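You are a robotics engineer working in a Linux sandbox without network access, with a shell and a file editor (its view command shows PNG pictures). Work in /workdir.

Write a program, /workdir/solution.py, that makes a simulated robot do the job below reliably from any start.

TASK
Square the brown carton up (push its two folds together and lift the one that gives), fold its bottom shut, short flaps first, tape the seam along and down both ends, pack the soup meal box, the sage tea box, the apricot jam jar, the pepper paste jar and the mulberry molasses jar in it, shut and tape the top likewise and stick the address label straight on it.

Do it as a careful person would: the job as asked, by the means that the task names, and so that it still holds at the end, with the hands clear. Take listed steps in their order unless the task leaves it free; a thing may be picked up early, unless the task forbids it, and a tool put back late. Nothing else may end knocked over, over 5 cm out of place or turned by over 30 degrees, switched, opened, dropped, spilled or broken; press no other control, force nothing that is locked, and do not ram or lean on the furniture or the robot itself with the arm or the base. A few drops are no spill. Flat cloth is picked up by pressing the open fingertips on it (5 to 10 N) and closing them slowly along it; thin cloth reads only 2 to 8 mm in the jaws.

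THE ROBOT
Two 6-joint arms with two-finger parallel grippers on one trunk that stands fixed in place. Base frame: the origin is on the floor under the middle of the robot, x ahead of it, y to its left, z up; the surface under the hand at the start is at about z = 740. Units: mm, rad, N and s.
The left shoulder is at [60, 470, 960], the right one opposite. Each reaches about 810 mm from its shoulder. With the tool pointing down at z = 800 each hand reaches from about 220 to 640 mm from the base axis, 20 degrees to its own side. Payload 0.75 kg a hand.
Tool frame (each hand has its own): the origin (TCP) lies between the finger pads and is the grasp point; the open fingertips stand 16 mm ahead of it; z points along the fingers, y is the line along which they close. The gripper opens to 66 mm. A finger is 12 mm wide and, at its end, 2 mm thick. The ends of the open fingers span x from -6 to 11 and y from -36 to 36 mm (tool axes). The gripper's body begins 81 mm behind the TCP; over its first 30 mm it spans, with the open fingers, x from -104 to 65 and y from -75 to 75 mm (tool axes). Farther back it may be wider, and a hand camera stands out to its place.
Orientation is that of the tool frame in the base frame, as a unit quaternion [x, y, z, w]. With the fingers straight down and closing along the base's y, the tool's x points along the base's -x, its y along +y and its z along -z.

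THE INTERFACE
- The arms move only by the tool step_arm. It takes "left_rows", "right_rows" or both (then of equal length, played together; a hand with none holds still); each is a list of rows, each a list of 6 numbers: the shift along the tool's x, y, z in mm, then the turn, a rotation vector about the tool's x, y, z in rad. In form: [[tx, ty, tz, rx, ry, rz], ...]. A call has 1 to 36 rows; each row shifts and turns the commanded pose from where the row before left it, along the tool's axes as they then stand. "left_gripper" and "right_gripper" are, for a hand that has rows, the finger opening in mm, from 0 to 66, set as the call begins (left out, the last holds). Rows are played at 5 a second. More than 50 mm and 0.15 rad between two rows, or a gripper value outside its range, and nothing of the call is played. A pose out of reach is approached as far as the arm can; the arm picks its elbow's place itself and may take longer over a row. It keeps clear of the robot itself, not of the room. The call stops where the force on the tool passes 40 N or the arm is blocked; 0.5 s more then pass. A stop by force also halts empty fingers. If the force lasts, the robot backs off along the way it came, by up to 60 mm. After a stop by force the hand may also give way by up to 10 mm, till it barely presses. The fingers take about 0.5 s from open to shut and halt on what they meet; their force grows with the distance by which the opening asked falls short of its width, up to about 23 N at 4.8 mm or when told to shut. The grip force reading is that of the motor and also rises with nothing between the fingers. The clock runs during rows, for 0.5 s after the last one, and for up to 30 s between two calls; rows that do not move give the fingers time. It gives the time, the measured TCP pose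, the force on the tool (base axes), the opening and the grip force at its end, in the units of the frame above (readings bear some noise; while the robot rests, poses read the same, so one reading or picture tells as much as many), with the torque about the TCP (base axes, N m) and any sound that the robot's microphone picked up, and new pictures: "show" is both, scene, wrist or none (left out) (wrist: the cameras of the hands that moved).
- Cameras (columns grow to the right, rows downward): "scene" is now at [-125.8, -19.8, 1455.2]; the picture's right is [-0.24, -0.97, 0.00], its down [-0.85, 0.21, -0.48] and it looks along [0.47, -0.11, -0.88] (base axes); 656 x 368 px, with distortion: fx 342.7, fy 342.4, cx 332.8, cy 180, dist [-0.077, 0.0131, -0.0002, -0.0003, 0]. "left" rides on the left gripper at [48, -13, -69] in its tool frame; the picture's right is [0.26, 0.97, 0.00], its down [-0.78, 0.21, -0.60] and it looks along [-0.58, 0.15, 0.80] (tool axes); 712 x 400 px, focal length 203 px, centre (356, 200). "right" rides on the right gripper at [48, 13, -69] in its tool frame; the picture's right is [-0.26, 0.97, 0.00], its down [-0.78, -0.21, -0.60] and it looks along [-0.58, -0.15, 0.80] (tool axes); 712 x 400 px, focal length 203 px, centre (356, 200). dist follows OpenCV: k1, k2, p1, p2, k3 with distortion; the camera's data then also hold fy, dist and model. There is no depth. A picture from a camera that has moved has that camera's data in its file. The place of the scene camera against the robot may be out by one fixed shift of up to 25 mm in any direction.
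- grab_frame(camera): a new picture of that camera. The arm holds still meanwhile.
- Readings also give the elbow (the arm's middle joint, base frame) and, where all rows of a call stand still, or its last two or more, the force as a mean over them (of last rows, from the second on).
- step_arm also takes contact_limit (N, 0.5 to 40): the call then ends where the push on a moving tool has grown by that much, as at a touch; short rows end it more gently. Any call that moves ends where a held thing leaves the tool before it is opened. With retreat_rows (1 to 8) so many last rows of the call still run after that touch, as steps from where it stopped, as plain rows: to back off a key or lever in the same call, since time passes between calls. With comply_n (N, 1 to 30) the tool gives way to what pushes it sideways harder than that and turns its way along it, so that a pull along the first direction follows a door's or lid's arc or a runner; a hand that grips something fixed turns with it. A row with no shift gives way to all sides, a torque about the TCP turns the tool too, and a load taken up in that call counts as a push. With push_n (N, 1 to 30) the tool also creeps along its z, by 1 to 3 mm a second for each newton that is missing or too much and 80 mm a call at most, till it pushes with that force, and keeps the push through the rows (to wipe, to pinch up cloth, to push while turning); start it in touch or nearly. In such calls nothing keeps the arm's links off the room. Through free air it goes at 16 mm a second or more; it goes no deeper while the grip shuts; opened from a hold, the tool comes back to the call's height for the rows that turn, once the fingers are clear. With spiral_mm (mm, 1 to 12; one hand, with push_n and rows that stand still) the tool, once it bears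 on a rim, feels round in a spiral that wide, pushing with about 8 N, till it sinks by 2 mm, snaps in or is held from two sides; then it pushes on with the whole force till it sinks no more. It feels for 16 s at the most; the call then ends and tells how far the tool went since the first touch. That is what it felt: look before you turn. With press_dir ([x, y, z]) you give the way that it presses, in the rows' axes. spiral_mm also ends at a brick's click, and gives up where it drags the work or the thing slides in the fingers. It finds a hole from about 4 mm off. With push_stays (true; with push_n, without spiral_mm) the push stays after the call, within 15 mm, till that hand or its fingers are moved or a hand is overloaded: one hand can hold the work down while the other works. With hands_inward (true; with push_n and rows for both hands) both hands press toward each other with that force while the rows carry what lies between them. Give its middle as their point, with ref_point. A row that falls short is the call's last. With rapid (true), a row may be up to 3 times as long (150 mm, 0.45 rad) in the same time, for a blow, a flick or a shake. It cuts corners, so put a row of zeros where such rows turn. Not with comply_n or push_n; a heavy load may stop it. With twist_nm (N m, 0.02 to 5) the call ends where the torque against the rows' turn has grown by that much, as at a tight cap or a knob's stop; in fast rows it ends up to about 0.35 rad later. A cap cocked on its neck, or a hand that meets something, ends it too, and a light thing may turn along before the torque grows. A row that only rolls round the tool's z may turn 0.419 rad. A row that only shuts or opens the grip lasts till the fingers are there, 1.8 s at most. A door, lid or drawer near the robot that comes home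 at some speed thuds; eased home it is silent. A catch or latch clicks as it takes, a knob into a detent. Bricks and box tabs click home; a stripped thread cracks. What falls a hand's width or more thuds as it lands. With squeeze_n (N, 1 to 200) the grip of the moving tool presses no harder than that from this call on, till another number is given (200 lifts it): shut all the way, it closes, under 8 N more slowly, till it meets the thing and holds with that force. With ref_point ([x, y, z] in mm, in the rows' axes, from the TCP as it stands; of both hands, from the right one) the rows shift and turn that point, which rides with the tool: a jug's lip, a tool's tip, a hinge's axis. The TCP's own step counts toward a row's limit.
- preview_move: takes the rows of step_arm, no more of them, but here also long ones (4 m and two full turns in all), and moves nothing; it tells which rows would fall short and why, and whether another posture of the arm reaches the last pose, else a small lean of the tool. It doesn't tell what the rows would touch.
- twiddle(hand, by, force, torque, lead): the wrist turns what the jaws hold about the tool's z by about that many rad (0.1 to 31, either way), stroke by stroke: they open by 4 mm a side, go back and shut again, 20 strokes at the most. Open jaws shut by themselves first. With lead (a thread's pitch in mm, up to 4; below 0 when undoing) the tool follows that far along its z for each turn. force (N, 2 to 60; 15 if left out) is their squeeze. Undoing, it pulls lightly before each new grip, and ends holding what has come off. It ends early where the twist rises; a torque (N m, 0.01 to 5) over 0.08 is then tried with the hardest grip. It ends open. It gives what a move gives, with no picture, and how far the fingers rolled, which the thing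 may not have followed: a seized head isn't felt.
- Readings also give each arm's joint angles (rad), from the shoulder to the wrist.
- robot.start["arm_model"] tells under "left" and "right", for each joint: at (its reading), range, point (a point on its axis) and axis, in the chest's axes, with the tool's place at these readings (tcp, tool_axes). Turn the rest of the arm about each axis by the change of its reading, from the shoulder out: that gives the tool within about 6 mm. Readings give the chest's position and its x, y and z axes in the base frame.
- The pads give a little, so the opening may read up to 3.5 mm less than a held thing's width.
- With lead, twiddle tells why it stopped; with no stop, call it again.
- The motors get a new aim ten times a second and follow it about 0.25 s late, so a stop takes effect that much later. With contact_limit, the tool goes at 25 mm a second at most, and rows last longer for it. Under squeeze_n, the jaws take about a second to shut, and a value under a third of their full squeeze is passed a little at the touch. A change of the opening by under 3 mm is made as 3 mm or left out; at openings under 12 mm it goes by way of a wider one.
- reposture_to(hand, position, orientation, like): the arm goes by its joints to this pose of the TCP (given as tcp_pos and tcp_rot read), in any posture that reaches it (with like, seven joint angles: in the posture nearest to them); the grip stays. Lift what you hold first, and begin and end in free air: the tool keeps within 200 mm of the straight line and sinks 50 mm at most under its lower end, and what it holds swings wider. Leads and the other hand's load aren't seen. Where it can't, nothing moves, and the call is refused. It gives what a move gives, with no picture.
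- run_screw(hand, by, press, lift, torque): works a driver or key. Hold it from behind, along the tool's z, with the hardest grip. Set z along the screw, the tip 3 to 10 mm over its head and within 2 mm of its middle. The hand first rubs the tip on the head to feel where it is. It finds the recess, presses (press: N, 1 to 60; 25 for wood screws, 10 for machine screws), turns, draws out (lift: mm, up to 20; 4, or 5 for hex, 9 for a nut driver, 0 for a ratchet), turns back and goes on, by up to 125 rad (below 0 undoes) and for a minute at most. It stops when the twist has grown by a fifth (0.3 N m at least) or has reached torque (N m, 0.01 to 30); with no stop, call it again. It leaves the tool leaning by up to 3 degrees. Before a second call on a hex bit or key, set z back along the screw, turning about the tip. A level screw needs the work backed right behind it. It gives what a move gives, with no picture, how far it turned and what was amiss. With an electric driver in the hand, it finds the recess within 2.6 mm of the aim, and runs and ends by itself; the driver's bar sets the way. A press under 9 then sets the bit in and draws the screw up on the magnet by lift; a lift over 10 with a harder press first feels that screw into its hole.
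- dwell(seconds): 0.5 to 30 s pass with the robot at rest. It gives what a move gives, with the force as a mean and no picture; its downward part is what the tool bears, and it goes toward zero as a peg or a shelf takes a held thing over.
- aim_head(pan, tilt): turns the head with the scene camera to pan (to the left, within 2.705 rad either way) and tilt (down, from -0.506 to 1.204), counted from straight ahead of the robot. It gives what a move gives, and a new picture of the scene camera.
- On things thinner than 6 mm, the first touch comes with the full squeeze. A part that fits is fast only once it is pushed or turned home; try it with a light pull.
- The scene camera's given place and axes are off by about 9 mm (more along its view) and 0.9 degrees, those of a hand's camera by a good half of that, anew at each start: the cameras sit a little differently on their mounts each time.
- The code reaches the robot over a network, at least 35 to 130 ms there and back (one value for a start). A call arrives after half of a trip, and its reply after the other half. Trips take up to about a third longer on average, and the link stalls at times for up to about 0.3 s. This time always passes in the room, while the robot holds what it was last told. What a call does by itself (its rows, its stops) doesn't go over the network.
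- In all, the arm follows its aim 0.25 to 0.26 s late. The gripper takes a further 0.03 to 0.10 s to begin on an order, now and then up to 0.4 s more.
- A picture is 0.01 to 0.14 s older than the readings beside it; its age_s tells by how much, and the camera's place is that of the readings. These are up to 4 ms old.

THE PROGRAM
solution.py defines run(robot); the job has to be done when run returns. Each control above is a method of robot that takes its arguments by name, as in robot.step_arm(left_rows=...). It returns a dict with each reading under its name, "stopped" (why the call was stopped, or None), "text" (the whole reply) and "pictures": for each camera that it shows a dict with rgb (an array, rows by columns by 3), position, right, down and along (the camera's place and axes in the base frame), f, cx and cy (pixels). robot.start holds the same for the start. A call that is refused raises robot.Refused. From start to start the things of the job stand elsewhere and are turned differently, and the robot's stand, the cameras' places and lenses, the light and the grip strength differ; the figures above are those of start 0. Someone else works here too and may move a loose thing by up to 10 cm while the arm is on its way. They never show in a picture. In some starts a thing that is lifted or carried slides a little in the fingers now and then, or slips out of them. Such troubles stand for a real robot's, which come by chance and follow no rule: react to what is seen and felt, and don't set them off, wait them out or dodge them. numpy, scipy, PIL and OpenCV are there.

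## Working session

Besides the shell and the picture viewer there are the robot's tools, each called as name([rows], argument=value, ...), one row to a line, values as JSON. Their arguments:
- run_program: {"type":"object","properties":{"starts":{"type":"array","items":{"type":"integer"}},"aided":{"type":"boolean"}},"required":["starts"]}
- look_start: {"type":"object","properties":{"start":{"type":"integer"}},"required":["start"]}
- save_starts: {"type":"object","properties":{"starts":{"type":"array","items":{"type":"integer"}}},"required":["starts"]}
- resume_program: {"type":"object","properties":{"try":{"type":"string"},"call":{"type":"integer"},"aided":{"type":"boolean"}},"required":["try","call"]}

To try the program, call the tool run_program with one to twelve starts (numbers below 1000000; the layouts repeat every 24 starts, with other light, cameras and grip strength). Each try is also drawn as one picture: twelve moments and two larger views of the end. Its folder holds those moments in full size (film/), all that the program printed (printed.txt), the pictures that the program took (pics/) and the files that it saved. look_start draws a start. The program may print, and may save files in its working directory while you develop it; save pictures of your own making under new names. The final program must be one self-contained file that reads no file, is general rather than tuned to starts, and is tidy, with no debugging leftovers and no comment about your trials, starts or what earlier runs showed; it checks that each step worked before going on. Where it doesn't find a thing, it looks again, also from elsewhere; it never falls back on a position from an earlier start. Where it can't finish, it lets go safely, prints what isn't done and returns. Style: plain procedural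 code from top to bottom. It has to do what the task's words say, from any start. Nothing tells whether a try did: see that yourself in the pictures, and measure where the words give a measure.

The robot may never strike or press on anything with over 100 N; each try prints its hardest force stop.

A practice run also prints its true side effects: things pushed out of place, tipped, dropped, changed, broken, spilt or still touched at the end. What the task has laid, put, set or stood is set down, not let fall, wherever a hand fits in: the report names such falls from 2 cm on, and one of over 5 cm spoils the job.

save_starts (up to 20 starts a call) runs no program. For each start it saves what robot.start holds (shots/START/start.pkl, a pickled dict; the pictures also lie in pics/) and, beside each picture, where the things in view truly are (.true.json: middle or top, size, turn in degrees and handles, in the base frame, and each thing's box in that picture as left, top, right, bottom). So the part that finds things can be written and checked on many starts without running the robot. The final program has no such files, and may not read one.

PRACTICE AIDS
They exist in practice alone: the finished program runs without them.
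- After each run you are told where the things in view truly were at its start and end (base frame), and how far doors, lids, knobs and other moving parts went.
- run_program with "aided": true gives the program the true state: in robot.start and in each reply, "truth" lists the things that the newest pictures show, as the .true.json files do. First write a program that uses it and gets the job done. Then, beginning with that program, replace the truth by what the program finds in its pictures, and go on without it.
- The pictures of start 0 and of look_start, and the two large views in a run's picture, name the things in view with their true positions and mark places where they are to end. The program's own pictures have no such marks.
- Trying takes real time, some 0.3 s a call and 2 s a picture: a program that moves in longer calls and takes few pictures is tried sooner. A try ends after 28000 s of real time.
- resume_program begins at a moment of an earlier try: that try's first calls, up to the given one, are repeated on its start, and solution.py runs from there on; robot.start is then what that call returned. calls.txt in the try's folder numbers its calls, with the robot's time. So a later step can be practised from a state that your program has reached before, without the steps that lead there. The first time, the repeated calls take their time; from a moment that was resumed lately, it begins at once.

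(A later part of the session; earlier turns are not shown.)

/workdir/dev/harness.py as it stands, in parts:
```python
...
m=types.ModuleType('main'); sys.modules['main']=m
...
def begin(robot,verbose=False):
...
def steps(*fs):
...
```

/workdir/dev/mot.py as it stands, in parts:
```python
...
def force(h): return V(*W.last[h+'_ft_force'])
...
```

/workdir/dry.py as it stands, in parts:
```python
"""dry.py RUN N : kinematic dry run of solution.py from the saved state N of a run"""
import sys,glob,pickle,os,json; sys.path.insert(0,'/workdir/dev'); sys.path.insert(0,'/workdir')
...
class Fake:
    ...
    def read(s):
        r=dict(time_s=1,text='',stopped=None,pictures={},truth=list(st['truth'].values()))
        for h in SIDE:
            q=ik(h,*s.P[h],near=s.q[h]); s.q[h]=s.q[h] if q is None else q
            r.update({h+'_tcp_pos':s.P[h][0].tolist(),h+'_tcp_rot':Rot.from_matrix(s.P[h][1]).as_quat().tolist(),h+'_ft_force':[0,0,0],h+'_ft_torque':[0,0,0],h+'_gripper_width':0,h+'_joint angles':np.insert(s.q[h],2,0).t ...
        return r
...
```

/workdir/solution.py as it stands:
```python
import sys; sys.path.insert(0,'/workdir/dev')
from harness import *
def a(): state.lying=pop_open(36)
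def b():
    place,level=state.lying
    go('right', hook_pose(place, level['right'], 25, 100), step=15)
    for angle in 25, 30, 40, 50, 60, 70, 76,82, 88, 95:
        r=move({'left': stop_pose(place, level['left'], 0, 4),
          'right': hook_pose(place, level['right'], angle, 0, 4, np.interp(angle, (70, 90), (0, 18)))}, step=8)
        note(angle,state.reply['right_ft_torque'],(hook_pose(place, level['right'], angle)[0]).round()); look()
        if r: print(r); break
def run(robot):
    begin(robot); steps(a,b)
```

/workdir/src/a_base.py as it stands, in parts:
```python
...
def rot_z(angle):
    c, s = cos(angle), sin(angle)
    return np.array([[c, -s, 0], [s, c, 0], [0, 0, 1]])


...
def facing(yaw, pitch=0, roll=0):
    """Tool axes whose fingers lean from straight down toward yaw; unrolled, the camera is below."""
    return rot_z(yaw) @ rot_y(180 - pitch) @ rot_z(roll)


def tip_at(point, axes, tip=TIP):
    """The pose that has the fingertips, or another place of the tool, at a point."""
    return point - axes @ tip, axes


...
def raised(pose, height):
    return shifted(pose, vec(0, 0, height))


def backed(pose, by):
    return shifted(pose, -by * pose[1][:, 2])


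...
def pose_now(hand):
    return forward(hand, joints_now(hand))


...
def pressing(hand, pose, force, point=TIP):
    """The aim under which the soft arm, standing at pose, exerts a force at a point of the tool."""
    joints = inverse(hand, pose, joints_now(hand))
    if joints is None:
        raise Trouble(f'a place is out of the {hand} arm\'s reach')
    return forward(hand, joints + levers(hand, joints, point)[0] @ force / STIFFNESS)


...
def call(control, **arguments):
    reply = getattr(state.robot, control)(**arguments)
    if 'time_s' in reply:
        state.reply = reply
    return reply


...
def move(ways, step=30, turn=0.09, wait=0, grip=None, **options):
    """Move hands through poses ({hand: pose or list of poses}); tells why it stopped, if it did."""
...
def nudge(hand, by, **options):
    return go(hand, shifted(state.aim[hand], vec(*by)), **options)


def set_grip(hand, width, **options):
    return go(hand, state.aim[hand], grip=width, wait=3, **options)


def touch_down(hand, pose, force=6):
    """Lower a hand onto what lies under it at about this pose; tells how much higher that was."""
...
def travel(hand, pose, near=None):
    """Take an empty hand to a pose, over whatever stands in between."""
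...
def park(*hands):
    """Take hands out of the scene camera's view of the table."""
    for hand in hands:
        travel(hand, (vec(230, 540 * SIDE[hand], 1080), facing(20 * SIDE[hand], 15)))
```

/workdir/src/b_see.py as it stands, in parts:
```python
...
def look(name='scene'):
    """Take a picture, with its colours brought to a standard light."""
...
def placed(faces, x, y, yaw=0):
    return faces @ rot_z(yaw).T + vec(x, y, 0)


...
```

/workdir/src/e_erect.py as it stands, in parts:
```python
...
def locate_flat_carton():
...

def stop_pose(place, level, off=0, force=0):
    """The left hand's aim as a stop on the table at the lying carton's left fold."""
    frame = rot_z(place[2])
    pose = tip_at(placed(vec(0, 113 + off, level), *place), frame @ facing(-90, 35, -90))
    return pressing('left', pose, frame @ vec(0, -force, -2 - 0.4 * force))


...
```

```bash
cd /workdir; ./lg 086 a | cut -c1-150
```

```text
== a: call 193
#194 step_arm r[323 -578 828] F[0 0 1] w66 lag [2 -1 3]
#195 step_arm l[316 -140 754] F[4 -8 -1] w0 r[322 -473 828] F[4 -4 -3] w66 lag [-2 1 1] [0 -2 3]
25 [0.04, 0.01, 0.14] [322. -477. 825.] => C[325, -262, 742] y-90 t0 bW151 lW28
#197 step_arm l[316 -139 753] F[4 -8 -2] w0 r[322 -467 839] F[4 -4 -4] w66 lag [-2 2 0] [0 -2 1]
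30 [-0.08, -0.14, -0.04] [323. -471. 837.] => C[325, -262, 742] y-90 t0 bW147 lW32
#199 step_arm l[315 -139 754] F[4 -8 -2] w0 r[322 -452 860] F[4 -2 -3] w66 lag [-2 2 0] [0 -2 2]
40 [0.1, 0.0, 0.07] [323. -456. 857.] => C[325, -262, 744] y-90 t1 bW139 lW40
#201 step_arm l[315 -139 754] F[3 -7 -1] w0 r[323 -435 879] F[5 -3 -2] w66 lag [-2 2 0] [1 -3 3]
50 [0.04, -0.01, 0.07] [323. -437. 875.] => C[325, -262, 750] y-90 t4 bW135 lW44
#203 step_arm l[315 -139 753] F[3 -6 -2] w0 r[323 -412 892] F[-1 -1 -4] w66 lag [-2 2 0] [0 -2 3]
60 [0.09, 0.0, 0.07] [323. -416. 888.] => C[324, -261, 758] y-90 t8 bW131 lW48
#205 step_arm l[316 -139 753] F[2 -3 0] w0 r[327 -399 907] F[-5 -11 6] w66 lag [-1 2 0] [5 -10 8]
70 [0.8, 0.01, 0.56] [323. -394. 898.] => C[326, -260, 764] y-89 t11 bW129 lW50
#207 step_arm l[317 -138 754] F[2 -1 3] w0 r[330 -393 915] F[-7 -22 22] w66 lag [0 3 1] [10 -16 15]
76 [2.34, 0.12, 1.27] [323. -381. 902.] => C[328, -259, 767] y-89 t13 bW129 lW51
#209 step_arm l[317 -137 753] F[-2 5 2] w0 r[333 -391 919] F[2 -1 2] w66 STOP 2 (right hand): the force on the tool passed its limit lag [0 0 0] [0 0 
82 [-0.04, 0.04, 0.02] [324. -367. 904.] => C[330, -257, 769] y-88 t14 bW130 lW49
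== b: call 210
```

```bash
cd /workdir; python3 - <<'E'
s=open('src/e_erect.py').read()
i=s.index('def stop_pose')
s=s[:i]+'''def fold_aim(hand, place, level, angle, force=0, off=0):
    """A hand's aim at its fold of the lying carton, whose short walls stand at this angle and bear this force.

    The left hand is a stop on the table; the right one has the upper edge of its fingertips in the fold's
    notch. The carton is let slide to the right as it rises.
    """
    bending = np.interp(angle, (5, 20), (0, 4)) * (force > 0)
    push = force * vec(0, cos(angle), -sin(angle)) + bending * vec(0, sin(angle), cos(angle))
    if hand == 'left':
        axes, tip = facing(-90, np.interp(angle, (40, 90), (35, 44)), -90), TIP
        point, push = vec(0, 113 + off, level), vec(0, -push[1], -2 - 0.4 * push[1])
    else:
        axes, tip = facing(90, np.interp(angle, (40, 130), (36, 0))), (-6, 0, 16)
        point = vec(0, -111 - 150 * cos(angle) - off, level + 2 + 150 * sin(angle))
    frame, slide = rot_z(place[2]), vec(0, np.interp(angle, (15, 50), (0, 50)), 0)
    return pressing(hand, tip_at(placed(point - slide, *place), frame @ axes, tip), frame @ push, tip)


def square_up(last=160):
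    """Push the folds together, lift the right one and bend the walls past square, for they spring back."""
    place, level = locate_flat_carton(), {}

    def push(hands, *stages):
        return move({hand: [fold_aim(hand, place, level[hand], *stage) for stage in stages] for hand in hands}, step=6)

    for hand in SIDE:
        pose = fold_aim(hand, place, TABLE, 2, off=16)
        travel(hand, raised(pose, 70))
        set_grip(hand, 0 if hand == 'left' else 66)
        level[hand] = TABLE + touch_down(hand, pose)
    push(SIDE, (2, 0), (2, 10), (10, 10), (12, 20), (15, 20), (25, 13), (40, 9))
    span = np.linalg.norm(backed(pose_now('left'), -16)[0] - backed(pose_now('right'), -16)[0])
    print('span', span); look()
    push(SIDE, (50, 9), (60, 10), (70, 12), (80, 15), (93, 17)); look()
    go('left', [raised(fold_aim('left', place, level['left'], 93, off=off), height) for off, height in ((22, 6), (90, 110))], step=15)
    park('left'); look()
    push(['right'], *((angle, np.interp(angle, (100, 130), (16, 6))) for angle in range(100, 131, 10))); look()
    push(['right'], *((angle, 6) for angle in range(140, last + 1, 10))); look()
    call('dwell', seconds=3)
    push(['right'], *((angle, 3) for angle in range(last - 10, 89, -10))); look()
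    nudge('right', (0, -30, 50))
    park('right')
    look()
'''
open('src/e_erect.py','w').write(s)
open('solution.py','w').write('''import sys; sys.path.insert(0,'/workdir/dev')
from harness import *
def run(robot):
    begin(robot); steps(square_up)
''')
E
```

```text
(no output)
```

resume_program(try="079_start0", call=175, aided=true)

```text
start 0: the program ran to its end; ended at 320 s after 30 calls; force stops 2, the hardest at 50 N; side effects: none; picture: runs/087_start0/film.png
truly, at the start (base frame, mm): brown carton middle [395.0, -225.0, 742.0], turned -90.0 degrees; soup meal box middle [424.0, 32.0, 754.0], turned -46.0 degrees; brown carton inside top [350.0, -225.0, 818.0], turned -90.0 degrees; sage tea box middle [385.0, 181.0, 753.0], turned 118.0 degrees; apricot jam jar middle [268.0, 204.0, 770.0], turned 156.0 degrees; pepper paste jar middle [531.0, 94.0, 770.0], turned 77.0 degrees; mulberry molasses jar middle [290.0, 120.0, 770.0], turned -90.0 degrees; address label middle [520.0, -15.0, 815.0], turned -90.0 degrees; brown carton left bottom flap middle [310.0, -190.0, 748.0], turned to 0.0 degrees (shut 90.0, open 0.0); brown carton left wall middle [395.0, -190.0, 748.0], turned to 2.0 degrees (shut 90.0, open 0.0); brown carton front bottom flap middle [306.0, -225.0, 742.0], turned to 0.0 degrees (shut 90.0, open 0.0); brown carton left top flap middle [480.0, -190.0, 748.0], turned to 0.0 degrees (shut 90.0, open 0.0); brown carton front top flap middle [484.0, -225.0, 742.0], turned to 0.0 degrees (shut 90.0, open 0.0); label feeder middle [546.0, -15.0, 777.0], turned -90.0 degrees; brown carton back bottom flap middle [306.0, -375.0, 751.0], turned to 0.0 degrees (shut 90.0, open 0.0); brown carton back wall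 middle [395.0, -375.0, 751.0], turned to 178.0 degrees (shut 90.0, open 0.0)
truly, at the end (base frame, mm): brown carton middle [336.0, -252.0, 742.0], turned -92.0 degrees; soup meal box middle [440.0, 211.0, 754.0], turned 60.0 degrees; sage tea box middle [537.0, 342.0, 753.0], turned 90.0 degrees; apricot jam jar middle [396.0, 345.0, 770.0], turned 126.0 degrees; pepper paste jar middle [335.0, 252.0, 770.0], turned 122.0 degrees; mulberry molasses jar middle [277.0, 343.0, 770.0], turned -30.0 degrees; address label middle [520.0, -15.0, 815.0], turned -90.0 degrees; brown carton right bottom flap middle [247.0, -359.0, 819.0], turned to -0.0 degrees (shut 90.0, open 0.0); brown carton right wall middle [332.0, -362.0, 819.0], turned to 91.0 degrees (shut 90.0, open 0.0); brown carton back bottom flap middle [247.0, -246.0, 895.0], turned to 0.0 degrees (shut 90.0, open 0.0); brown carton back wall middle [336.0, -249.0, 895.0], turned to 89.0 degrees (shut 90.0, open 0.0); brown carton right top flap middle [416.0, -366.0, 819.0], turned to -0.0 degrees (shut 90.0, open 0.0); red tape gun middle [414.0, -606.0, 769.0], turned 10.0 degrees; brown carton back top flap middle [425.0, -253.0, 895.0], turned to 0.0 degrees (shut 90.0, open 0.0); brown carton front bottom flap middle [247.0, -248.0, 742.0], turned to 0.2 degrees (shut 90.0, open 0.0)
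truly, parts that move: brown carton left bottom flap turns from 90 (shut) to 0 (open) degrees: 0 at the start, 0 to 0 on the way, 0 at the end; brown carton left wall turns from 90 (shut) to 0 (open) degrees: 2 at the start, 2 to 133.2 on the way, 133.2 at the end; brown carton front bottom flap turns from 90 (shut) to 0 (open) degrees: 0 at the start, 0 to 0.2 on the way, 0.2 at the end; brown carton left top flap turns from 90 (shut) to 0 (open) degrees: 0 at the start, 0 to 0 on the way, 0 at the end; brown carton front top flap turns from 90 (shut) to 0 (open) degrees: 0 at the start, 0 to 0.4 on the way, 0.4 at the end; brown carton back bottom flap turns from 90 (shut) to 0 (open) degrees: 0 at the start, 0 to 0 on the way, 0 at the end; brown carton back wall turns from 90 (shut) to 0 (open) degrees: 178 at the start, 45 to 178 on the way, 89 at the end; brown carton back top flap turns from 90 (shut) to 0 (open) degrees: 0 at the start, 0 to 0 on the way, 0 at the end
span 355.6681594885085
#198 square_up.push r[ 328 -276  868] F[3 2 2] w66 STOP stopped in row 6 (right hand): the force on the tool passed its limit 
#201 square_up.push r[ 333 -265  869] F[1 1 2] w66 STOP stopped in row 7 (right hand): the force on the tool passed its limit 
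square_up 205
```

```bash
cd /workdir; ./lg 087 | grep -v touch_down
```

```text
#176 look bW178
#189 push l[322 -122 753] F[-5 17 4] w0 r[321 -483 849] F[0 -4 -2] w66 lag [15 11 -1] [1 -8 0] => C[327, -245, 742] y-90 t0 bW141 lW39
#191 push l[321 -135 752] F[5 -7 -5] w0 r[321 -372 908] F[-5 -3 20] w66 lag [2 3 1] [8 2 12] => C[326, -260, 743] y-90 t1 bW87 lW92
#193 square_up l[325 -45 864] F[5 -7 -3] w0 lag [-1 0 2]
#196 push r[323 -284 872] F[-3 -3 2] w66 lag [1 2 3] => C[327, -273, 742] y-90 t0 bW46 rW133
#198 push r[328 -276 868] F[3 2 2] w66 STOP 6 (right hand): the force on the tool passed its limit lag [0 0 0] => C[331, -268, 742] y-91 t0 bW45 rW135
#200 square_up
#201 push r[333 -265 869] F[1 1 2] w66 STOP 7 (right hand): the force on the tool passed its limit lag [0 0 0] => C[338, -257, 742] y-91 t0 bW45 rW135
#203 nudge r[335 -294 922] F[1 0 -4] w66 lag [2 1 3]
== square_up: call 205
```

```bash
cd /workdir; for r in 030 039 040 042 054 061 072 073 074; do echo "=== $r"; tail -n +3 runs/$r*/solution.py; done; sed -n 75,169p dev/mot.py | grep -A14 "def gunpose\|def pressed\|def squeeze_ori\|def roller" | head -70
```

```text
=== 030
def run(robot):
    begin(robot)
    one('right',(W.cmd['right'][0]+V(0,20,-14),ori(10,90,-90).copy().T.T if 0 else ry(np.radians(95))@ori(10,90,-90)),step=5,show='scene')
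    t=T('brown carton back bottom flap'); B=V(*t['pivot']); print(B,t['axis'])
    H=B+V(-73,110,-4); print(H,T('brown carton left bottom flap')['pivot'])
    def at(a,r=60,pitch=45,out=0,dx=25):
        t=np.radians(a)
        return tip(H+V(dx,-r*np.sin(t)+out,r*np.cos(t)+3*np.sin(t)),ori(-90,pitch,180))
    def L(lst,**kw): return one('left',[at(*a) for a in lst],**kw)
    one('left',jpath('left',at(0,110,45,80)),grip=0)
    L([(0,62,45,40)],show='scene')
    for a in (0,15,30,45): L([(a,62,45,0)],step=6,show='scene')
    L([(a,58,45,0) for a in (60,75)],step=8,show='scene')
    L([(a,55,40,0) for a in (90,97)],step=8,show='both')
    L([(a,55,40,0) for a in (75,50,25)]+[(0,62,45,25)],step=10,show='scene')
    wait(5); snap()
=== 039
def run(robot):
    begin(robot)
    c=V(363,-196,913)
    E={'left':V(4,0,8),'right':V(-4,10,2)}
    def at(h,x,r,z,g=0,e=30,w=66):
        s=SIDE[h]; R=ori(-90*s,90-e,-s*g)
        d=R[:,1]*s
        return tip(c-E[h]+V(x,s*(110-r),z)-d*w/2,R)
    def two(lst,**kw): return move(left=[at('left',*a) for a in lst],right=[at('right',*a) for a in lst],**kw)
    move(left=(W.cmd['left'][0]+V(0,40,40),W.cmd['left'][1]),right=(W.cmd['right'][0]+V(0,-40,40),W.cmd['right'][1]))
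    move(left=jpath('left',at('left',-30,-40,80)),right=jpath('right',at('right',-30,-40,80)),left_gripper=66,right_gripper=66)
    two([(-30,-20,55),(-30,25,50),(-30,40,25),(-30,42,0)],step=10,show='scene')
    two([(-30,42,0,30),(-28,42,0,55),(-24,42,1,75,28),(-18,42,2,90,25)],astep=0.09,show='scene')
    two([(-18,42,2,90,25,42)],step=3,left_gripper=42,right_gripper=42,show='scene')
    two([(-18,42,2,90,25,42)],step=3,show='scene')
    one('right',at('right',-18,42,6,90,25,42),grip=54)
    one('right',[at('right',-18,-30,40,90,25,42),at('right',-18,-60,90,90,25,42)],step=15,show='scene')
    c=cstate()[0]; c[2]=913
    def sw(x,z,y=-15): return tip(c+V(x,y,z),ori(90,30,0))
    one('right',jpath('right',sw(72,120,-40)),grip=66)
    one('right',[sw(72,60)],step=15,show='scene')
    one('right',[sw(30,60)],step=8,show='scene')
    one('right',[sw(5,55),sw(-4,42)],step=8,show='scene')
    one('right',[sw(-2,30)],step=8,show='both')
    shift('left',[0,80,36],step=12,show='scene')
    one('right',[sw(0,-6)],step=6,show='both')
=== 040
def run(robot):
    begin(robot)
    c=cstate()[0]; c[2]=917; print(c)
    def bk(a,r=58,out=0,dz=0,y=-15):
        t=np.radians(a); return tip(c+V(75-r*np.sin(t)+(5+out)*np.cos(t),y,r*np.cos(t)+(5+out)*np.sin(t)+dz),ori(90,30,0))
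    one('right',jpath('right',bk(0,58,25,70)),grip=0)
    one('right',[bk(0,58,25),bk(0),bk(20),bk(40)],step=10,show='scene')
    one('right',[bk(60),bk(75),bk(90),bk(100)],step=8,show='scene')
    p,R=W.cmd['left']
    one('left',(p+V(0,0,14),R),grip=66,hold=2)
    shift('left',[0,85,40],step=15,show='scene')
    c=cstate()[0]; c[2]=917; print(c)
    def hold(x,z,y=70): return tip(c+V(x,y,z),ori(-90,60,0))
    one('left',jpath('left',hold(-35,95,120)))
    one('left',[hold(-35,80),hold(-25,50),hold(-12,25),hold(-3,-12)],step=10,show='both')
    shift('right',[0,-60,100],show='scene')
=== 042
def run(robot):
    begin(robot)
    c,Z=cz()
    def arc(s,a,r=58,out=0,dz=0,y=0):
        t=np.radians(a); return tip(c+Z@V(s*(75-r*np.sin(t)+(5+out)*np.cos(t)),y,r*np.cos(t)+(5+out)*np.sin(t)+dz),ori(90,30,0) if s>0 else ori(-70,50,0))
    shift('left',[0,30,50])
    one('left',jpath('left',arc(-1,30,58,35,20,40)),grip=0,show='scene')
    one('left',[arc(-1,a,y=35) for a in (30,50,70)],step=8,show='scene')
    one('left',[arc(-1,a,y=35) for a in (90,112)],step=8,show='both')
    wait(20)
    move(right=[arc(1,a,y=-25) for a in(70,40)]+[arc(1,40,58,40,40,-100)],left=[arc(-1,a,y=25) for a in (70,40)]+[arc(-1,40,58,20,40,60)],step=15,show='scene')
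    c,Z=cz()
    def hold(x,z,y=70): return tip(c+Z@V(x,y,z),Z@ori(-90,55,0))
    one('left',jpath('left',hold(0,85)),grip=56,show='scene')
    one('left',[hold(-3,-18)],step=10,show='both')
=== 054
def run(robot):
    begin(robot); W.nogun=False
    c,Z=cz()
    one('left',sidehold(c,Z,10,0,75,-33),step=15)
    one('left',sidehold(c,Z,-5,-50,65,-33,45),step=10,grip=50)
    one('left',sidehold(c,Z,-5,-48,5,-33,45),step=8,show='both')
    one('left',sidehold(c,Z,-5,-55,-35,-33,45),step=8,show='both')
    one('right',(V(380,-380,1230),ori(0,57)),step=25,astep=.04,hold=3)
    one('right',(V(400,-380,1180),ori(0,36)),step=25,astep=.04,show='both')
    W.memo['gun']=gun_truth(); print(W.memo['gun'][0],W.memo['gun'][1]*100)
    g=Gun(False)
    g.go((100,110,30,40),(-80,90,35,40),(-150,60,33,20),(-150,10,25),(-148,-45,12),step=25,astep=.06,show='both')
    print(gun_truth()[0])
    for u in (-130,-122,-115,-108,-100): g.go((u,-45,10),show='scene')
    for z in (-30,-15,0,10): g.go((-105,z,12))
    snap()
=== 061
def run(robot):
    begin(robot); W.nogun=False
    g=Gun(False); print(g.c,g.yaw)
    g.go((190,-20,20,2),(230,70,20,2),step=20)
    shift('left',[-20,40,120],step=20)
    one('left',(V(280,150,1100),ori(-30,30)),step=30)
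    snap()
    c,Z=cz()
    P=campose('left',c+Z@V(-20,260,40),c+Z@V(0,110,-30))
    one('left',jpath('left',P),show='wrist')
=== 072
def run(robot):
    begin(robot)
    rollover()
    one('left',jpath('left',(V(300,150,1080),ori(-40,20))))
    if W.dry: standup(V(328,-190,895),np.eye(3),(350,-185),841); return
    t=max((T('brown carton %s top flap'%n) for n in ('front','back')),key=lambda t:t['centre'][2])
    y=cstate()[1]; y=y*np.sign(y[1])
    standup(V(*t['pivot']),rz(np.arctan2(-y[0],y[1])),(350,-185),841)
=== 073
def run(robot):
    begin(robot)
    c,Z=topframe()
    def S(a,r): return {h:flaparc(c,Z,(0,SIDE[h]),a,r,ori(-90*SIDE[h],25)) for h in SIDE}
    up=lambda P,d:{h:(P[h][0]+V(0,0,d),P[h][1]) for h in P}
    P=up(S(25,60),70)
    repose('right',P['right']); one('left',jpath('left',P['left']))
    bothway([P],left_gripper=0,right_gripper=0,hold=2)
    bothway([S(25,58)],step=15,show='scene')
    bothway([S(a,52) for a in range(10,-51,-15)],step=10,show='scene')
    bothway([S(a,52) for a in range(-65,-96,-15)],step=10,show='scene')
    bothway([S(a,54) for a in (-70,-45,-20)]+[up(S(0,60),70)],step=15,show='scene')
    def L(a,r): return {h:flaparc(c,Z,(-SIDE[h],0),a,r,ori(-90*SIDE[h],35),SIDE[h]*15) for h in SIDE}
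    bothway([up(L(22,60),60)])
    bothway([L(22,58)],step=15,show='scene')
    bothway([L(a,52) for a in range(10,-51,-15)],step=10,show='scene')
    bothway([L(a,52) for a in (-65,-80,-90)],step=10,show='scene')
    bothway([L(a,54) for a in (-70,-45,-20)]+[up(L(0,60),70)],step=15,show='scene')
    move(left=(V(300,150,1080),ori(-40,20)),right=(V(330,-450,1080),ori(40,20)),show='scene')
=== 074
def run(robot):
    begin(robot)
    c,Z=topframe()
    up=lambda P,d:{h:(P[h][0]+V(0,0,d),P[h][1]) for h in P}
    def L(a,r,F=0):
        out={}
        for h,pitch,u in (('left',30,25),('right',15,42)):
            s=SIDE[h]; t=np.radians(a)
            P=flaparc(c,Z,(-s,0),a,r,ori(-90*s,pitch),u)
            out[h]=pressed(h,P,Z@V(-s*np.cos(t),0,np.sin(t))*F)
        return out
    bothway([up(L(25,62),50)])
    bothway([L(25,62)],step=15,show='scene')
    bothway([L(5,60),L(-5,60,6),L(-20,60,6)],step=8,show='scene')
    bothway([L(a,58,6) for a in (-35,-50)],step=10,show='scene')
    bothway([L(a,58,6) for a in (-65,-80,-90)],step=10,show='scene')
    bothway([L(a,60) for a in (-70,-45,-20)]+[up(L(0,60),50)],step=15,show='scene')
    move(left=(V(300,150,1080),ori(-40,20)),right=(V(330,-450,1080),ori(40,20)),show='scene')
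def gunpose(roller,lean,yaw=0):
    o,G=W.memo['gun']
    Gw=rz(np.radians(yaw))@rx(np.radians(lean))@np.column_stack([V(0,0,-1),V(0,1,0),V(1,0,0)])
    R=Gw@G.T
    return V(*roller)-R@o,R
def roller():
    p,R=meas('right'); return p+R@W.memo['gun'][0]
def T(n): return W.truth[n]
def C(n): return V(*W.truth[n]['centre'])
def settle(h,P,tol=1.5,n=3,**kw):
    """go to P and work off the arm's lag"""
    one(h,P,**kw)
    for i in range(n):
        e=P[0]-meas(h)[0]
        if np.abs(e).max()<tol: break
        one(h,(W.cmd[h][0]+e,P[1]))
def reachori(h,p,yaw,least=0):
    """the most upright tool at p with closing axis across yaw, leaning away from the shoulder"""
    out=unit((p-shoulder(h))*V(1,1,0))
    for lean in range(least,70,2):
--
def squeeze_ori(h,beta,phi,flip=False):
    """fingers toward the carton's end wall (beta off the vertical), turned about y by phi; camera on the low side"""
    s=SIDE[h]
    R=ori(-90*s,beta,180 if flip else 0)
    return ry(-np.radians(phi))@R

def cframe():
    t=T('brown carton'); return V(*t['centre']),rz(np.radians(t['yaw']+90))
def turned(P,o,R): return o+R@(P[0]-o),R@P[1]
def touch(h,d,limit=6,step=2.5):
    """go along d till the tool meets something; it should come from a move in the same direction"""
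    r=shift(h,d,step=step,contact_limit=limit)
    return bool(r['stopped'])
def jpath(h,P,n=24):
    """poses on the way to P with the wrist turned joint by joint and the TCP on a straight line"""
--
def pressed(h,P,F,at=None):
    """command that makes the tool, standing at P, exert F (at the world point at)"""
    q=ik(h,*P,near=joints(h))
    if q is None: raise RuntimeError('pressed: out of reach %s'%P[0])
    M=np.zeros(3) if at is None else np.cross((V(*at)-P[0])/1000,F)
    return fk(h,q+jac(h,q).T@np.r_[F,M]/STIFF)
```

```bash
cd /workdir; for r in 039 040 042; do echo "=== $r"; head -1 runs/$r*/calls.txt | cut -c1-200; cat runs/$r*/printed.txt | sed 's/ e\[[^]]*\] \[[^]]*\]//g; s/  */ /g; s/backwall=[0-9]* //; s/leftwall=[0-9]* //; s/rightwall=[0-9]*//' | cut -c1-200; done; ls runs | sed -n 28,45p | tr '\n' ' '
```

```text
=== 039
1 4.8 s step_arm
resumed from /workdir/runs/031_start0/st/0013.pkl
#14 l [ 367 -20 1028] F[ 7 -7 1] w60 r [ 355 -373 1013] F[ 0 0 -3] w60 
#15 l [ 311 -35 1007] F[ 5 -7 0] w66 r [ 315 -366 998] F[5 0 0] w66 
#16 l [301 -32 996] F[ 6 -6 -1] w66 r [ 300 -360 994] F[4 0 0] w66 
#17 l [ 301 -113 931] F[-2 6 6] w66 r [ 302 -278 923] F[2 0 6] w66 C[288, -194, 866] y-90 t90 backB=-2 frontT=1 leftB=91 leftT=-1 rightB=106 
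#18 l [ 342 -126 958] F[-5 8 3] w66 r [ 343 -263 954] F[-4 -3 10] w66 C[285, -194, 866] y-90 t90 backB=-2 frontB=40 leftB=91 rightB=91 
#19 l [ 340 -125 951] F[-2 2 0] w42 r [ 347 -265 948] F[ 1 -1 2] w41 stopped in row 4 (right hand): the held thing left the tool; the commanded pose is now the measured one C[278, -199, 866] y-91 t90 
#20 l [ 340 -126 948] F[-1 -1 5] w41 r [ 347 -272 945] F[0 6 6] w41 C[277, -201, 866] y-91 t90 backB=-2 frontB=61 leftB=88 rightB=89 
#21 r [ 347 -273 948] F[1 5 6] w52 
#22 r [ 348 -382 1022] F[ 0 0 -4] w54 C[279, -202, 866] y-91 t90 backB=-2 frontB=53 leftB=88 leftT=-1 rightB=85 
#23 r [ 425 -258 1044] F[-6 -2 -1] w66 
#24 r [ 430 -233 989] F[0 0 2] w66 C[279, -202, 866] y-91 t90 backB=-2 frontB=53 leftB=88 leftT=-1 rightB=85 
#25 r [ 392 -237 981] F[ 9 0 -1] w66 C[274, -201, 867] y-94 t90 backB=1 frontB=53 leftB=88 leftT=-1 rightB=85 
#26 r [ 369 -240 976] F[11 -2 8] w66 C[264, -199, 866] y-97 t90 backB=14 frontB=54 leftB=89 leftT=-1 rightB=86 
#27 r [ 371 -238 968] F[ 9 -2 10] w66 C[263, -199, 866] y-97 t90 backB=14 frontB=54 leftB=89 leftT=-1 rightB=86 
#28 l [336 -48 966] F[ 4 -8 -2] w43 C[253, -108, 885] y-105 t97 backB=2 frontB=50 leftB=88 leftT=-1 rightB=85 
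#29 r [ 361 -228 931] F[1 0 5] w66 stopped in row 7 (left hand): the held thing left the tool; the commanded pose is now the measured one C[254, -106, 882] y-108 t93 backB=2 frontB=57 leftB=88 rightB=
=== 040
1 4.8 s step_arm
resumed from /workdir/runs/039_start0/st/0022.pkl
[ 356. -207. 917.]
#23 r [ 459 -232 1056] F[-6 -3 -2] w0 
#24 r [ 406 -238 978] F[10 0 6] w0 C[268, -199, 866] y-97 t90 backB=22 frontB=54 leftB=89 leftT=-1 rightB=86 
#25 r [ 381 -234 937] F[ 3 -3 13] w0 C[266, -199, 866] y-97 t90 backB=90 frontB=54 leftB=89 rightB=89 
#26 l [ 332 -128 957] F[ 0 -4 4] w66 
#27 l [340 -40 981] F[ 5 -7 -1] w66 C[266, -188, 866] y-99 t90 backB=90 frontB=30 leftB=89 rightB=89 
[ 341.5 -203.5 917. ]
#28 l [ 309 -66 1007] F[ 0 0 -4] w66 
#29 l [ 323 -130 945] F[-8 11 16] w66 C[270, -189, 866] y-99 t90 backB=90 frontB=39 leftB=89 leftT=-1 rightB=89 
#30 r [ 369 -291 1018] F[ 0 0 -4] w0 C[274, -191, 866] y-103 t90 backB=52 frontB=30 leftB=88 leftT=-1 rightB=88 
=== 042
1 4.8 s step_arm
resumed from /workdir/runs/040_start0/st/0027.pkl
#28 l [ 340 -10 1034] F[ 6 -5 -1] w66 
#29 l [ 264 -135 1016] F[-2 9 -1] w0 C[266, -188, 866] y-99 t90 backB=90 frontB=30 frontT=2 leftB=89 leftT=-1 rightB=89 
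#30 l [ 305 -157 959] F[-8 12 4] w0 C[267, -188, 866] y-99 t90 backB=90 frontB=54 frontT=1 leftB=89 leftT=-1 rightB=89 
#31 l [ 322 -162 936] F[ 0 -2 8] w0 C[267, -191, 866] y-99 t90 backB=90 frontB=90 frontT=1 leftB=89 rightB=89 
#33 l [ 288 -126 1018] F[ 2 -10 0] w0 r [ 394 -319 1036] F[ 0 0 -4] w0 C[250, -187, 866] y-105 t90 backB=52 frontB=52 leftB=88 leftT=-1 rightB=88 
#34 l [ 343 -128 1013] F[-8 10 -2] w56 C[250, -187, 866] y-105 t90 backB=52 frontB=52 leftB=88 leftT=-1 rightB=88 
#35 l [ 346 -135 943] F[ 2 -4 14] w56 C[251, -187, 866] y-105 t90 backB=85 frontB=90 frontT=1 leftB=89 leftT=-1 rightB=89
029_start0 030_start0 031_start0 032_start0 033_start0 034_start0 035_start0 036_start0 037_start0 038_start0 039_start0 040_start0 041_start0 042_start0 043_start0 044_start0 045_start0 046_start0 
```

```bash
cd /workdir; for r in 054 055 056 057 058 059 060 061; do echo "=== $r $(head -1 runs/$r*/printed.txt | cut -c28-60)"; [ $r != 054 -a $r != 061 ] && tail -n +5 runs/$r*/solution.py; done
```

```text
=== 054 047_start0/st/0054.pkl
=== 055 049_start0/st/0064.pkl
    g=Gun(True)
    for u in (-125,-115,-108,-100,-92,-84,-76): g.go((u,-45,-6),show='scene')
    for z in (-35,-20,-5): g.go((-85,z,-6),show='scene')
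=== 056 053_start0/st/0134.pkl
    g=Gun(False)
    g.go((-145,-40,10),(-145,50,20),(60,60,50),(85,40,82),step=20,astep=.07,show='scene')
    for z in (25,18,12,5,-5,-15): g.go((85,z,82),show='scene')
    g.go((100,-10,82),show='scene')
    g.go((100,35,82),(100,30,52),(155,25,52),(155,-40,52),step=15,astep=.07,show='scene')
    R=g.Z@ori(-80,62); P=tip(g.c+g.Z@V(0,114+85,-75),R)
    one('left',jpath('left',P),show='wrist')
    g.go((55,-45,55),step=8,show='scene')
    for u in (48,42,36,30,24,18): g.go((u,-45,55),show='scene')
    snap('left')
=== 057 049_start0/st/0064.pkl
    g=Gun(True)
    g.go((-135,-28,-8))
    for u in (-115,-100,-90,-82,-76,-70,-64,-58,-52): g.go((u,-28,-8),show='scene')
    for z in (-18,-8,2,12): g.go((-55,z,-8),show='scene')
    snap('right')
=== 058 054_start0/st/0058.pkl
    one('right',(V(380,-380,1230),ori(0,40)),step=25,astep=.04,hold=3)
    one('right',(V(400,-380,1180),ori(0,20)),step=25,astep=.04,show='both')
    W.memo['gun']=gun_truth(); print(W.memo['gun'][0],W.memo['gun'][1]*100)
    g=Gun(False)
    g.go((100,110,30,40),(-80,90,35,40),(-145,60,36,20),(-145,10,28),(-140,-33,16),step=25,astep=.06,show='both')
    for u,l in ((-110,8),(-90,4),(-78,2),(-68,2),(-60,2)): g.go((u,-30,l),show='scene')
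    for z in (-15,0,12): g.go((-60,z,3),show='scene')
=== 059 058_start0/st/0069.pkl
    snap()
    g=Gun(False); print(g.c,g.yaw)
    g.go((-118,30,14,8),(-126,72,28,20),show='scene')
    g.go((-100,74,28,22),show='scene')
    for z,x in ((55,20),(35,14),(22,8),(14,6)): g.go((-98,z,26,x),show='scene')
    for u in (-70,-40,-10,20,50,80): g.go((u,14,26+(u+100)/15,6),show='scene')
=== 060 059_start0/st/0082.pkl
    g=Gun(False); print(g.c,g.yaw)
    for p in ((100,6,42,2),(120,8,46,2),(136,6,50,2),(132,-5,52,2),(115,-8,52,2),(100,-8,52,2),(90,-8,52,2),(90,-20,52,2),(90,-32,52,2),(95,-32,44,2),(100,-32,36,2),(105,-32,28,2),(110,-32,20,2)): g.go(p,show='scene')
=== 061 060_start0/st/0095.pkl
```

```bash
cd /workdir; for r in 058 059 060; do echo "=== $r"; cat runs/$r*/printed.txt | tail -n +2 | sed 's/ e\[[^]]*\] \[[^]]*\]//g; s/  */ /g; s/backwall=[0-9]* //; s/leftwall=[0-9]* //; s/rightwall=[0-9]*//; s/roller //; s/\. / /g;s/w2[0-9]\.[0-9]//; s/\[\]//; s/gun\[.*//' | cut -c1-170; done; python3 - <<'E'
import cv2,numpy as np,glob
fs=[f for r,ns in (('058',(62,64,67,69)),('059',(71,74,77,82)),('060',(85,89,92,95))) for n in ns for f in glob.glob('runs/%s*/im/%03ds.png'%(r,n))]
print(len(fs))
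ims=[cv2.imread(f)[40:270,210:490] for f in fs]
ims+=[ims[0]*0]*(12-len(ims))
cv2.imwrite('tmp/m.png',np.vstack([np.hstack(ims[i:i+4]) for i in (0,4,8)]))
E
```

```text
=== 058
#59 r [ 378 -378 1221] F[4 2 2] w22 
#60 r [ 396 -378 1174] F[ -5 -1 -10] w22 C[254, -144, 866] y-105 t90 backB=52 frontB=90 frontT=1 
[ 62.4 -32.8 230.6] [[ 31 0.1 -95.1]
 [ -0.2 100 0 ]
 [ 95.1 0.2 31 ]]
#61 (-140, -33, 16) u-130 z-48 x-2 F [ -3 -11 -10.] T-0.11 TRUE u-132 z-48 x-6 lean14 side-0   C[254, -144, 866] y-105 t90
#62 (-110, -30, 8) u-107 z-41 x-5 F [ -2 -9 -10.] T0.62 TRUE u-124 z-41 x-9 lean11 side-1   C[254, -144, 866] y-105 t90
#63 (-90, -30, 4) u-92 z-39 x-6 F [ -2 -9 -12.] T1.02 TRUE u-123 z-41 x-10 lean11 side-1  ['heard: rip'] C[254, -144, 866] y-105 t90
#64 (-78, -30, 2) u-84 z-38 x-5 F [ -2 -8 -12.] T1.33 TRUE u-116 z-41 x-10 lean10 side-1   C[253, -149, 866] y-106 t90
#65 (-68, -30, 2) u-75 z-47 x-6 F [ 2 19 2.] T1.06 TRUE u-108 z-50 x-10 lean9 side-1   C[251, -157, 866] y-107 t90
#66 (-60, -30, 2) u-67 z-47 x-6 F [ 3 18 2.] T1.01 TRUE u-102 z-50 x-8 lean9 side0   C[248, -164, 866] y-108 t90
#67 (-60, -15, 3) u-63 z-35 x-7 F [-0 6 -8.] T1.09 TRUE u-96 z-38 x-9 lean9 side-0   C[247, -167, 866] y-108 t90
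#68 (-60, 0, 3) u-63 z-9 x-7 F [ -4 -8 -13.] T0.88 TRUE u-96 z-11 x-9 lean10 side0  ['heard: rip'] C[247, -167, 866] y-108 t90
#69 (-60, 12, 3) u-62 z4 x-7 F [ -3 -9 -12.] T0.67 TRUE u-95 z2 x-10 lean10 side-0   C[247, -167, 866] y-108 t90
=== 059
#70 snap scene C[247, -167, 866] y-108 t90 backB=52 frontB=90 frontT=1 
[ 320 -191 917.] -18.0
#71 (-126, 72, 28, 20) u-120 z52 x16 F [1 8 2.] T-0.41 TRUE u-126 z51 x14 lean27 side-0   C[247, -167, 866] y-108 t90
#72 (-100, 74, 28, 22) u-99 z60 x13 F [1 8 2.] T-0.07 TRUE u-104 z58 x12 lean27 side-0   C[247, -167, 866] y-108 t90
#73 (-98, 55, 26, 20) u-97 z47 x15 F [1 3 0.] T0.19 TRUE u-104 z45 x5 lean26 side-2   C[247, -167, 866] y-108 t90
#74 (-98, 35, 26, 14) u-96 z25 x11 F [2 7 3.] T0.14 TRUE u-104 z25 x-2 lean26 side-3   C[247, -167, 866] y-108 t90
#75 (-98, 22, 26, 8) u-96 z17 x10 F [3 6 4.] T0.16 TRUE u-104 z16 x-3 lean27 side-2  ['heard: rip'] C[247, -167, 866] y-108 t90
#76 (-98, 14, 26, 6) u-97 z16 x10 F [2 4 7.] T0.13 TRUE u-104 z16 x-2 lean28 side-1   C[247, -167, 866] y-108 t90
#77 (-70, 14, 28.0, 6) u-69 z11 x2 F [0 4 4.] T0.05 TRUE u-88 z16 x-2 lean32 side-0   C[247, -167, 866] y-108 t90
#78 (-40, 14, 30.0, 6) u-38 z10 x4 F [1 5 2.] T0.24 TRUE u-59 z17 x1 lean34 side-0  ['heard: rip'] C[247, -167, 866] y-108 t90
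#79 (-10, 14, 32.0, 6) u-10 z11 x4 F [1 5 3.] T0.33 TRUE u-29 z17 x2 lean36 side-0   C[247, -167, 866] y-108 t90
#80 (20, 14, 34.0, 6) u21 z14 x5 F [1 4 3.] T0.22 TRUE u12 z16 x5 lean36 side0  ['heard: snap, rip'] C[247, -167, 866] y-108 t90
#81 (50, 14, 36.0, 6) u49 z14 x5 F [0 3 4.] T0.08 TRUE u41 z17 x6 lean38 side1  ['heard: rip'] C[247, -167, 866] y-108 t90
#82 (80, 14, 38.0, 6) u82 z15 x6 F [2 2 3.] T0.10 TRUE u76 z16 x10 lean40 side1  ['heard: rip'] C[247, -167, 866] y-108 t90
=== 060
[ 320 -191 917.] -18.0
#83 (100, 6, 42, 2) u99 z8 x2 F [2 2 3.] T0.24 TRUE u86 z16 x10 lean47 side2  ['heard: rip'] C[247, -167, 866] y-108 t90
#84 (120, 8, 46, 2) u119 z8 x2 F [1 1 3.] T0.22 TRUE u107 z15 x10 lean50 side2  ['heard: rip'] C[247, -167, 866] y-108 t90
#85 (136, 6, 50, 2) u139 z2 x-0 F [ 2 0 -1.] T-0.37 TRUE u162 z-19 x7 lean43 side2   C[247, -167, 866] y-108 t90
#86 (132, -5, 52, 2) u135 z-8 x0 F [ 1 1 -0.] T-0.35 TRUE u156 z-30 x8 lean45 side2   C[247, -167, 866] y-108 t90
#87 (115, -8, 52, 2) u121 z-13 x-0 F [-0 -3 -2.] T-0.47 TRUE u144 z-35 x5 lean45 side1   C[247, -167, 866] y-108 t90
#88 (100, -8, 52, 2) u110 z-17 x1 F [-1 -5 -2.] T-0.99 TRUE u134 z-39 x8 lean44 side2   C[247, -167, 866] y-108 t90
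#89 (90, -8, 52, 2) u105 z-21 x2 F [-1 -9 -2.] T-1.58 TRUE u129 z-43 x11 lean43 side3  ['heard: rip'] C[248, -165, 866] y-107 t90
#90 (90, -20, 52, 2) u103 z-31 x3 F [-0 -7 -0.] T-1.38 TRUE u128 z-54 x10 lean43 side2   C[249, -164, 866] y-107 t90
#91 (90, -32, 52, 2) u102 z-42 x4 F [-1 -6 -1.] T-1.35 TRUE u127 z-64 x11 lean43 side3   C[249, -164, 866] y-107 t90
#92 (95, -32, 44, 2) u104 z-43 x-1 F [-1 -6 -4.] T-0.69 TRUE u128 z-60 x5 lean37 side1  ['heard: snap'] C[250, -162, 866] y-107 t90
#93 (100, -32, 36, 2) u113 z-45 x0 F [-1 -7 -4.] T-0.63 TRUE u135 z-57 x7 lean29 side1   C[250, -162, 866] y-107 t90
#94 (105, -32, 28, 2) u121 z-44 x4 F [-2 -8 -3.] T-0.83 TRUE u143 z-52 x9 lean21 side2   C[251, -162, 866] y-107 t90
#95 (110, -32, 20, 2) u127 z-40 x7 F [-1 -8 -2.] T-0.77 TRUE u150 z-44 x12 lean13 side3   C[251, -162, 866] y-107 t90
12
```

View /workdir/tmp/m.png

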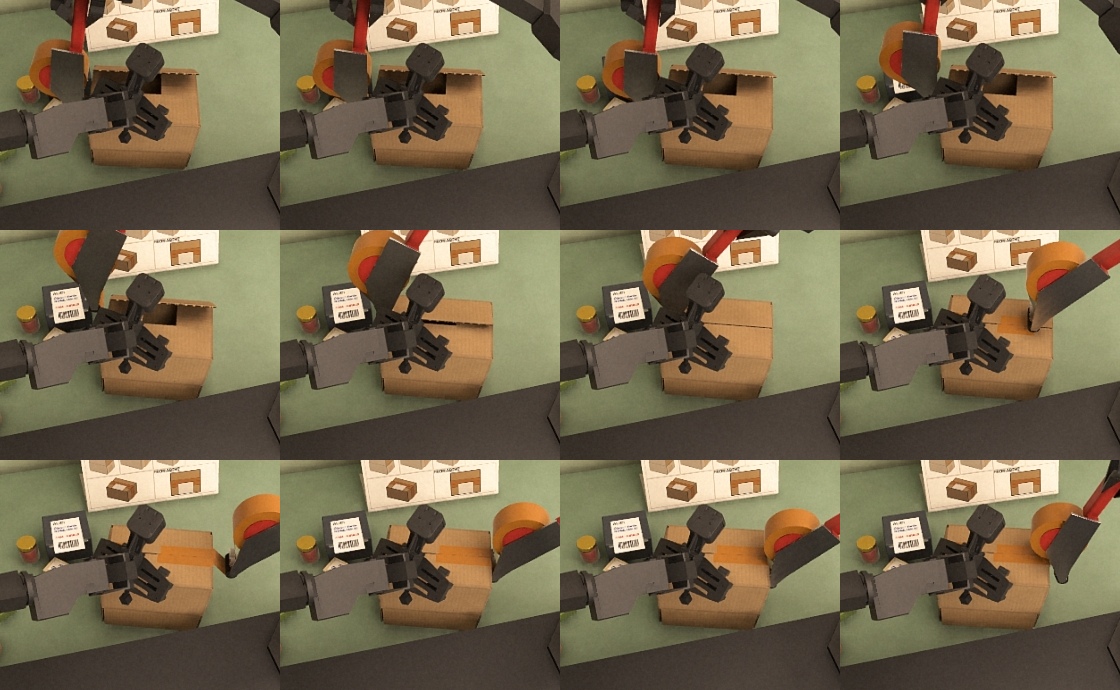

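```bash
cd /workdir; ls runs/061*/im runs/062*/im; tail -n +5 runs/062*/solution.py | head -20; python3 - <<'E'
import cv2,numpy as np,glob
fs=sorted(glob.glob('runs/061*/im/*.png'))
a=cv2.imread(fs[0])[60:260,250:500]; a=cv2.resize(a,None,fx=2,fy=2,interpolation=cv2.INTER_CUBIC)
b=cv2.imread(fs[-1])[:,130:630]
cv2.imwrite('tmp/m.png',np.hstack([a,b]))
E
```

```text
runs/061_start0/im:
000.true
000s.json
000s.png
096.true
096s.json
096s.png
099.true
099s.json
099s.png
100.true
100l.json
100l.png

runs/062_start0/im:
000.true
000l.json
000l.png
101.true
101l.json
101l.png
102.true
102s.json
102s.png
103.true
103s.json
103s.png
104.true
104s.json
104s.png
106.true
106s.json
106s.png
110.true
110s.json
110s.png
111.true
111s.json
111s.png
112.true
112s.json
112s.png
113.true
113s.json
113s.png
114.true
114s.json
114s.png
115.true
115s.json
115s.png
116.true
116s.json
116s.png
117.true
117s.json
117s.png
118.true
118s.json
118s.png
119.true
119s.json
119s.png
    shift('left',[-30,60,150])
    putgun((325,-639,769)); W.nogun=True
    c,Z=cz(832)
    def P(dz,b,ph,half): return {h:flip_pose(h,c+V(0,0,dz),Z,b,ph,half,180) for h in SIDE}
    for h in SIDE: one(h,jpath(h,P(150,42,0,170)[h]),grip=66)
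    bothway([P(0,42,0,140)],step=20,show='scene')
    bothway([P(0,42,0,92)],step=6,show='scene')
    bothway([P(50,55,0,92),P(125,90,0,92)],step=10,astep=.06,show='scene')
    for a in (-45,-90,-135,-180): bothway([P(125,90,a,92)],astep=.08,show='scene')
    bothway([P(60,60,-180,92),P(25,45,-180,92)],step=10,astep=.06,show='scene')
    bothway([P(-8,45,-180,92)],step=5,show='scene')
    bothway([P(-8,45,-180,150)],step=8,show='scene')
```

View /workdir/tmp/m.png

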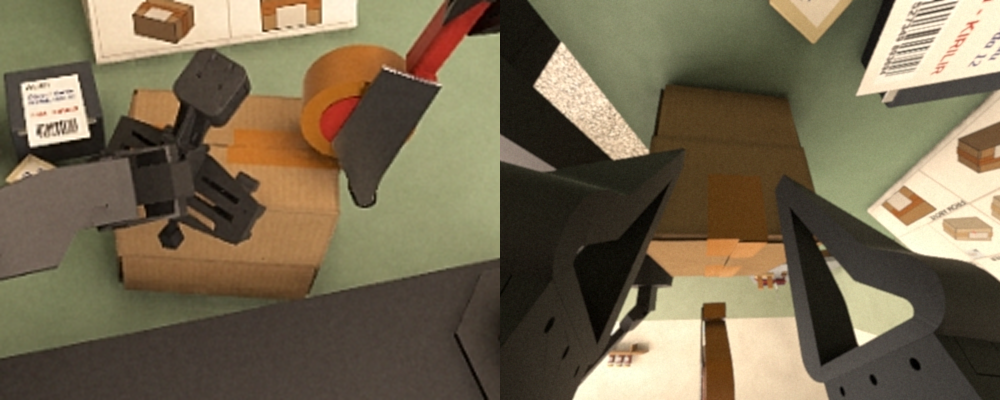

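```bash
cd /workdir; python3 - <<'E'
import cv2,numpy as np,glob
a=cv2.imread('runs/061_start0/im/099s.png')[90:260,270:460]; a=cv2.resize(a,None,fx=2.6,fy=2.6,interpolation=cv2.INTER_CUBIC)
b=cv2.imread('runs/062_start0/im/106s.png')[90:260,270:460]; b=cv2.resize(b,None,fx=2.6,fy=2.6,interpolation=cv2.INTER_CUBIC)
cv2.imwrite('tmp/m.png',np.hstack([a,b]))
E
```

```text
(no output)
```

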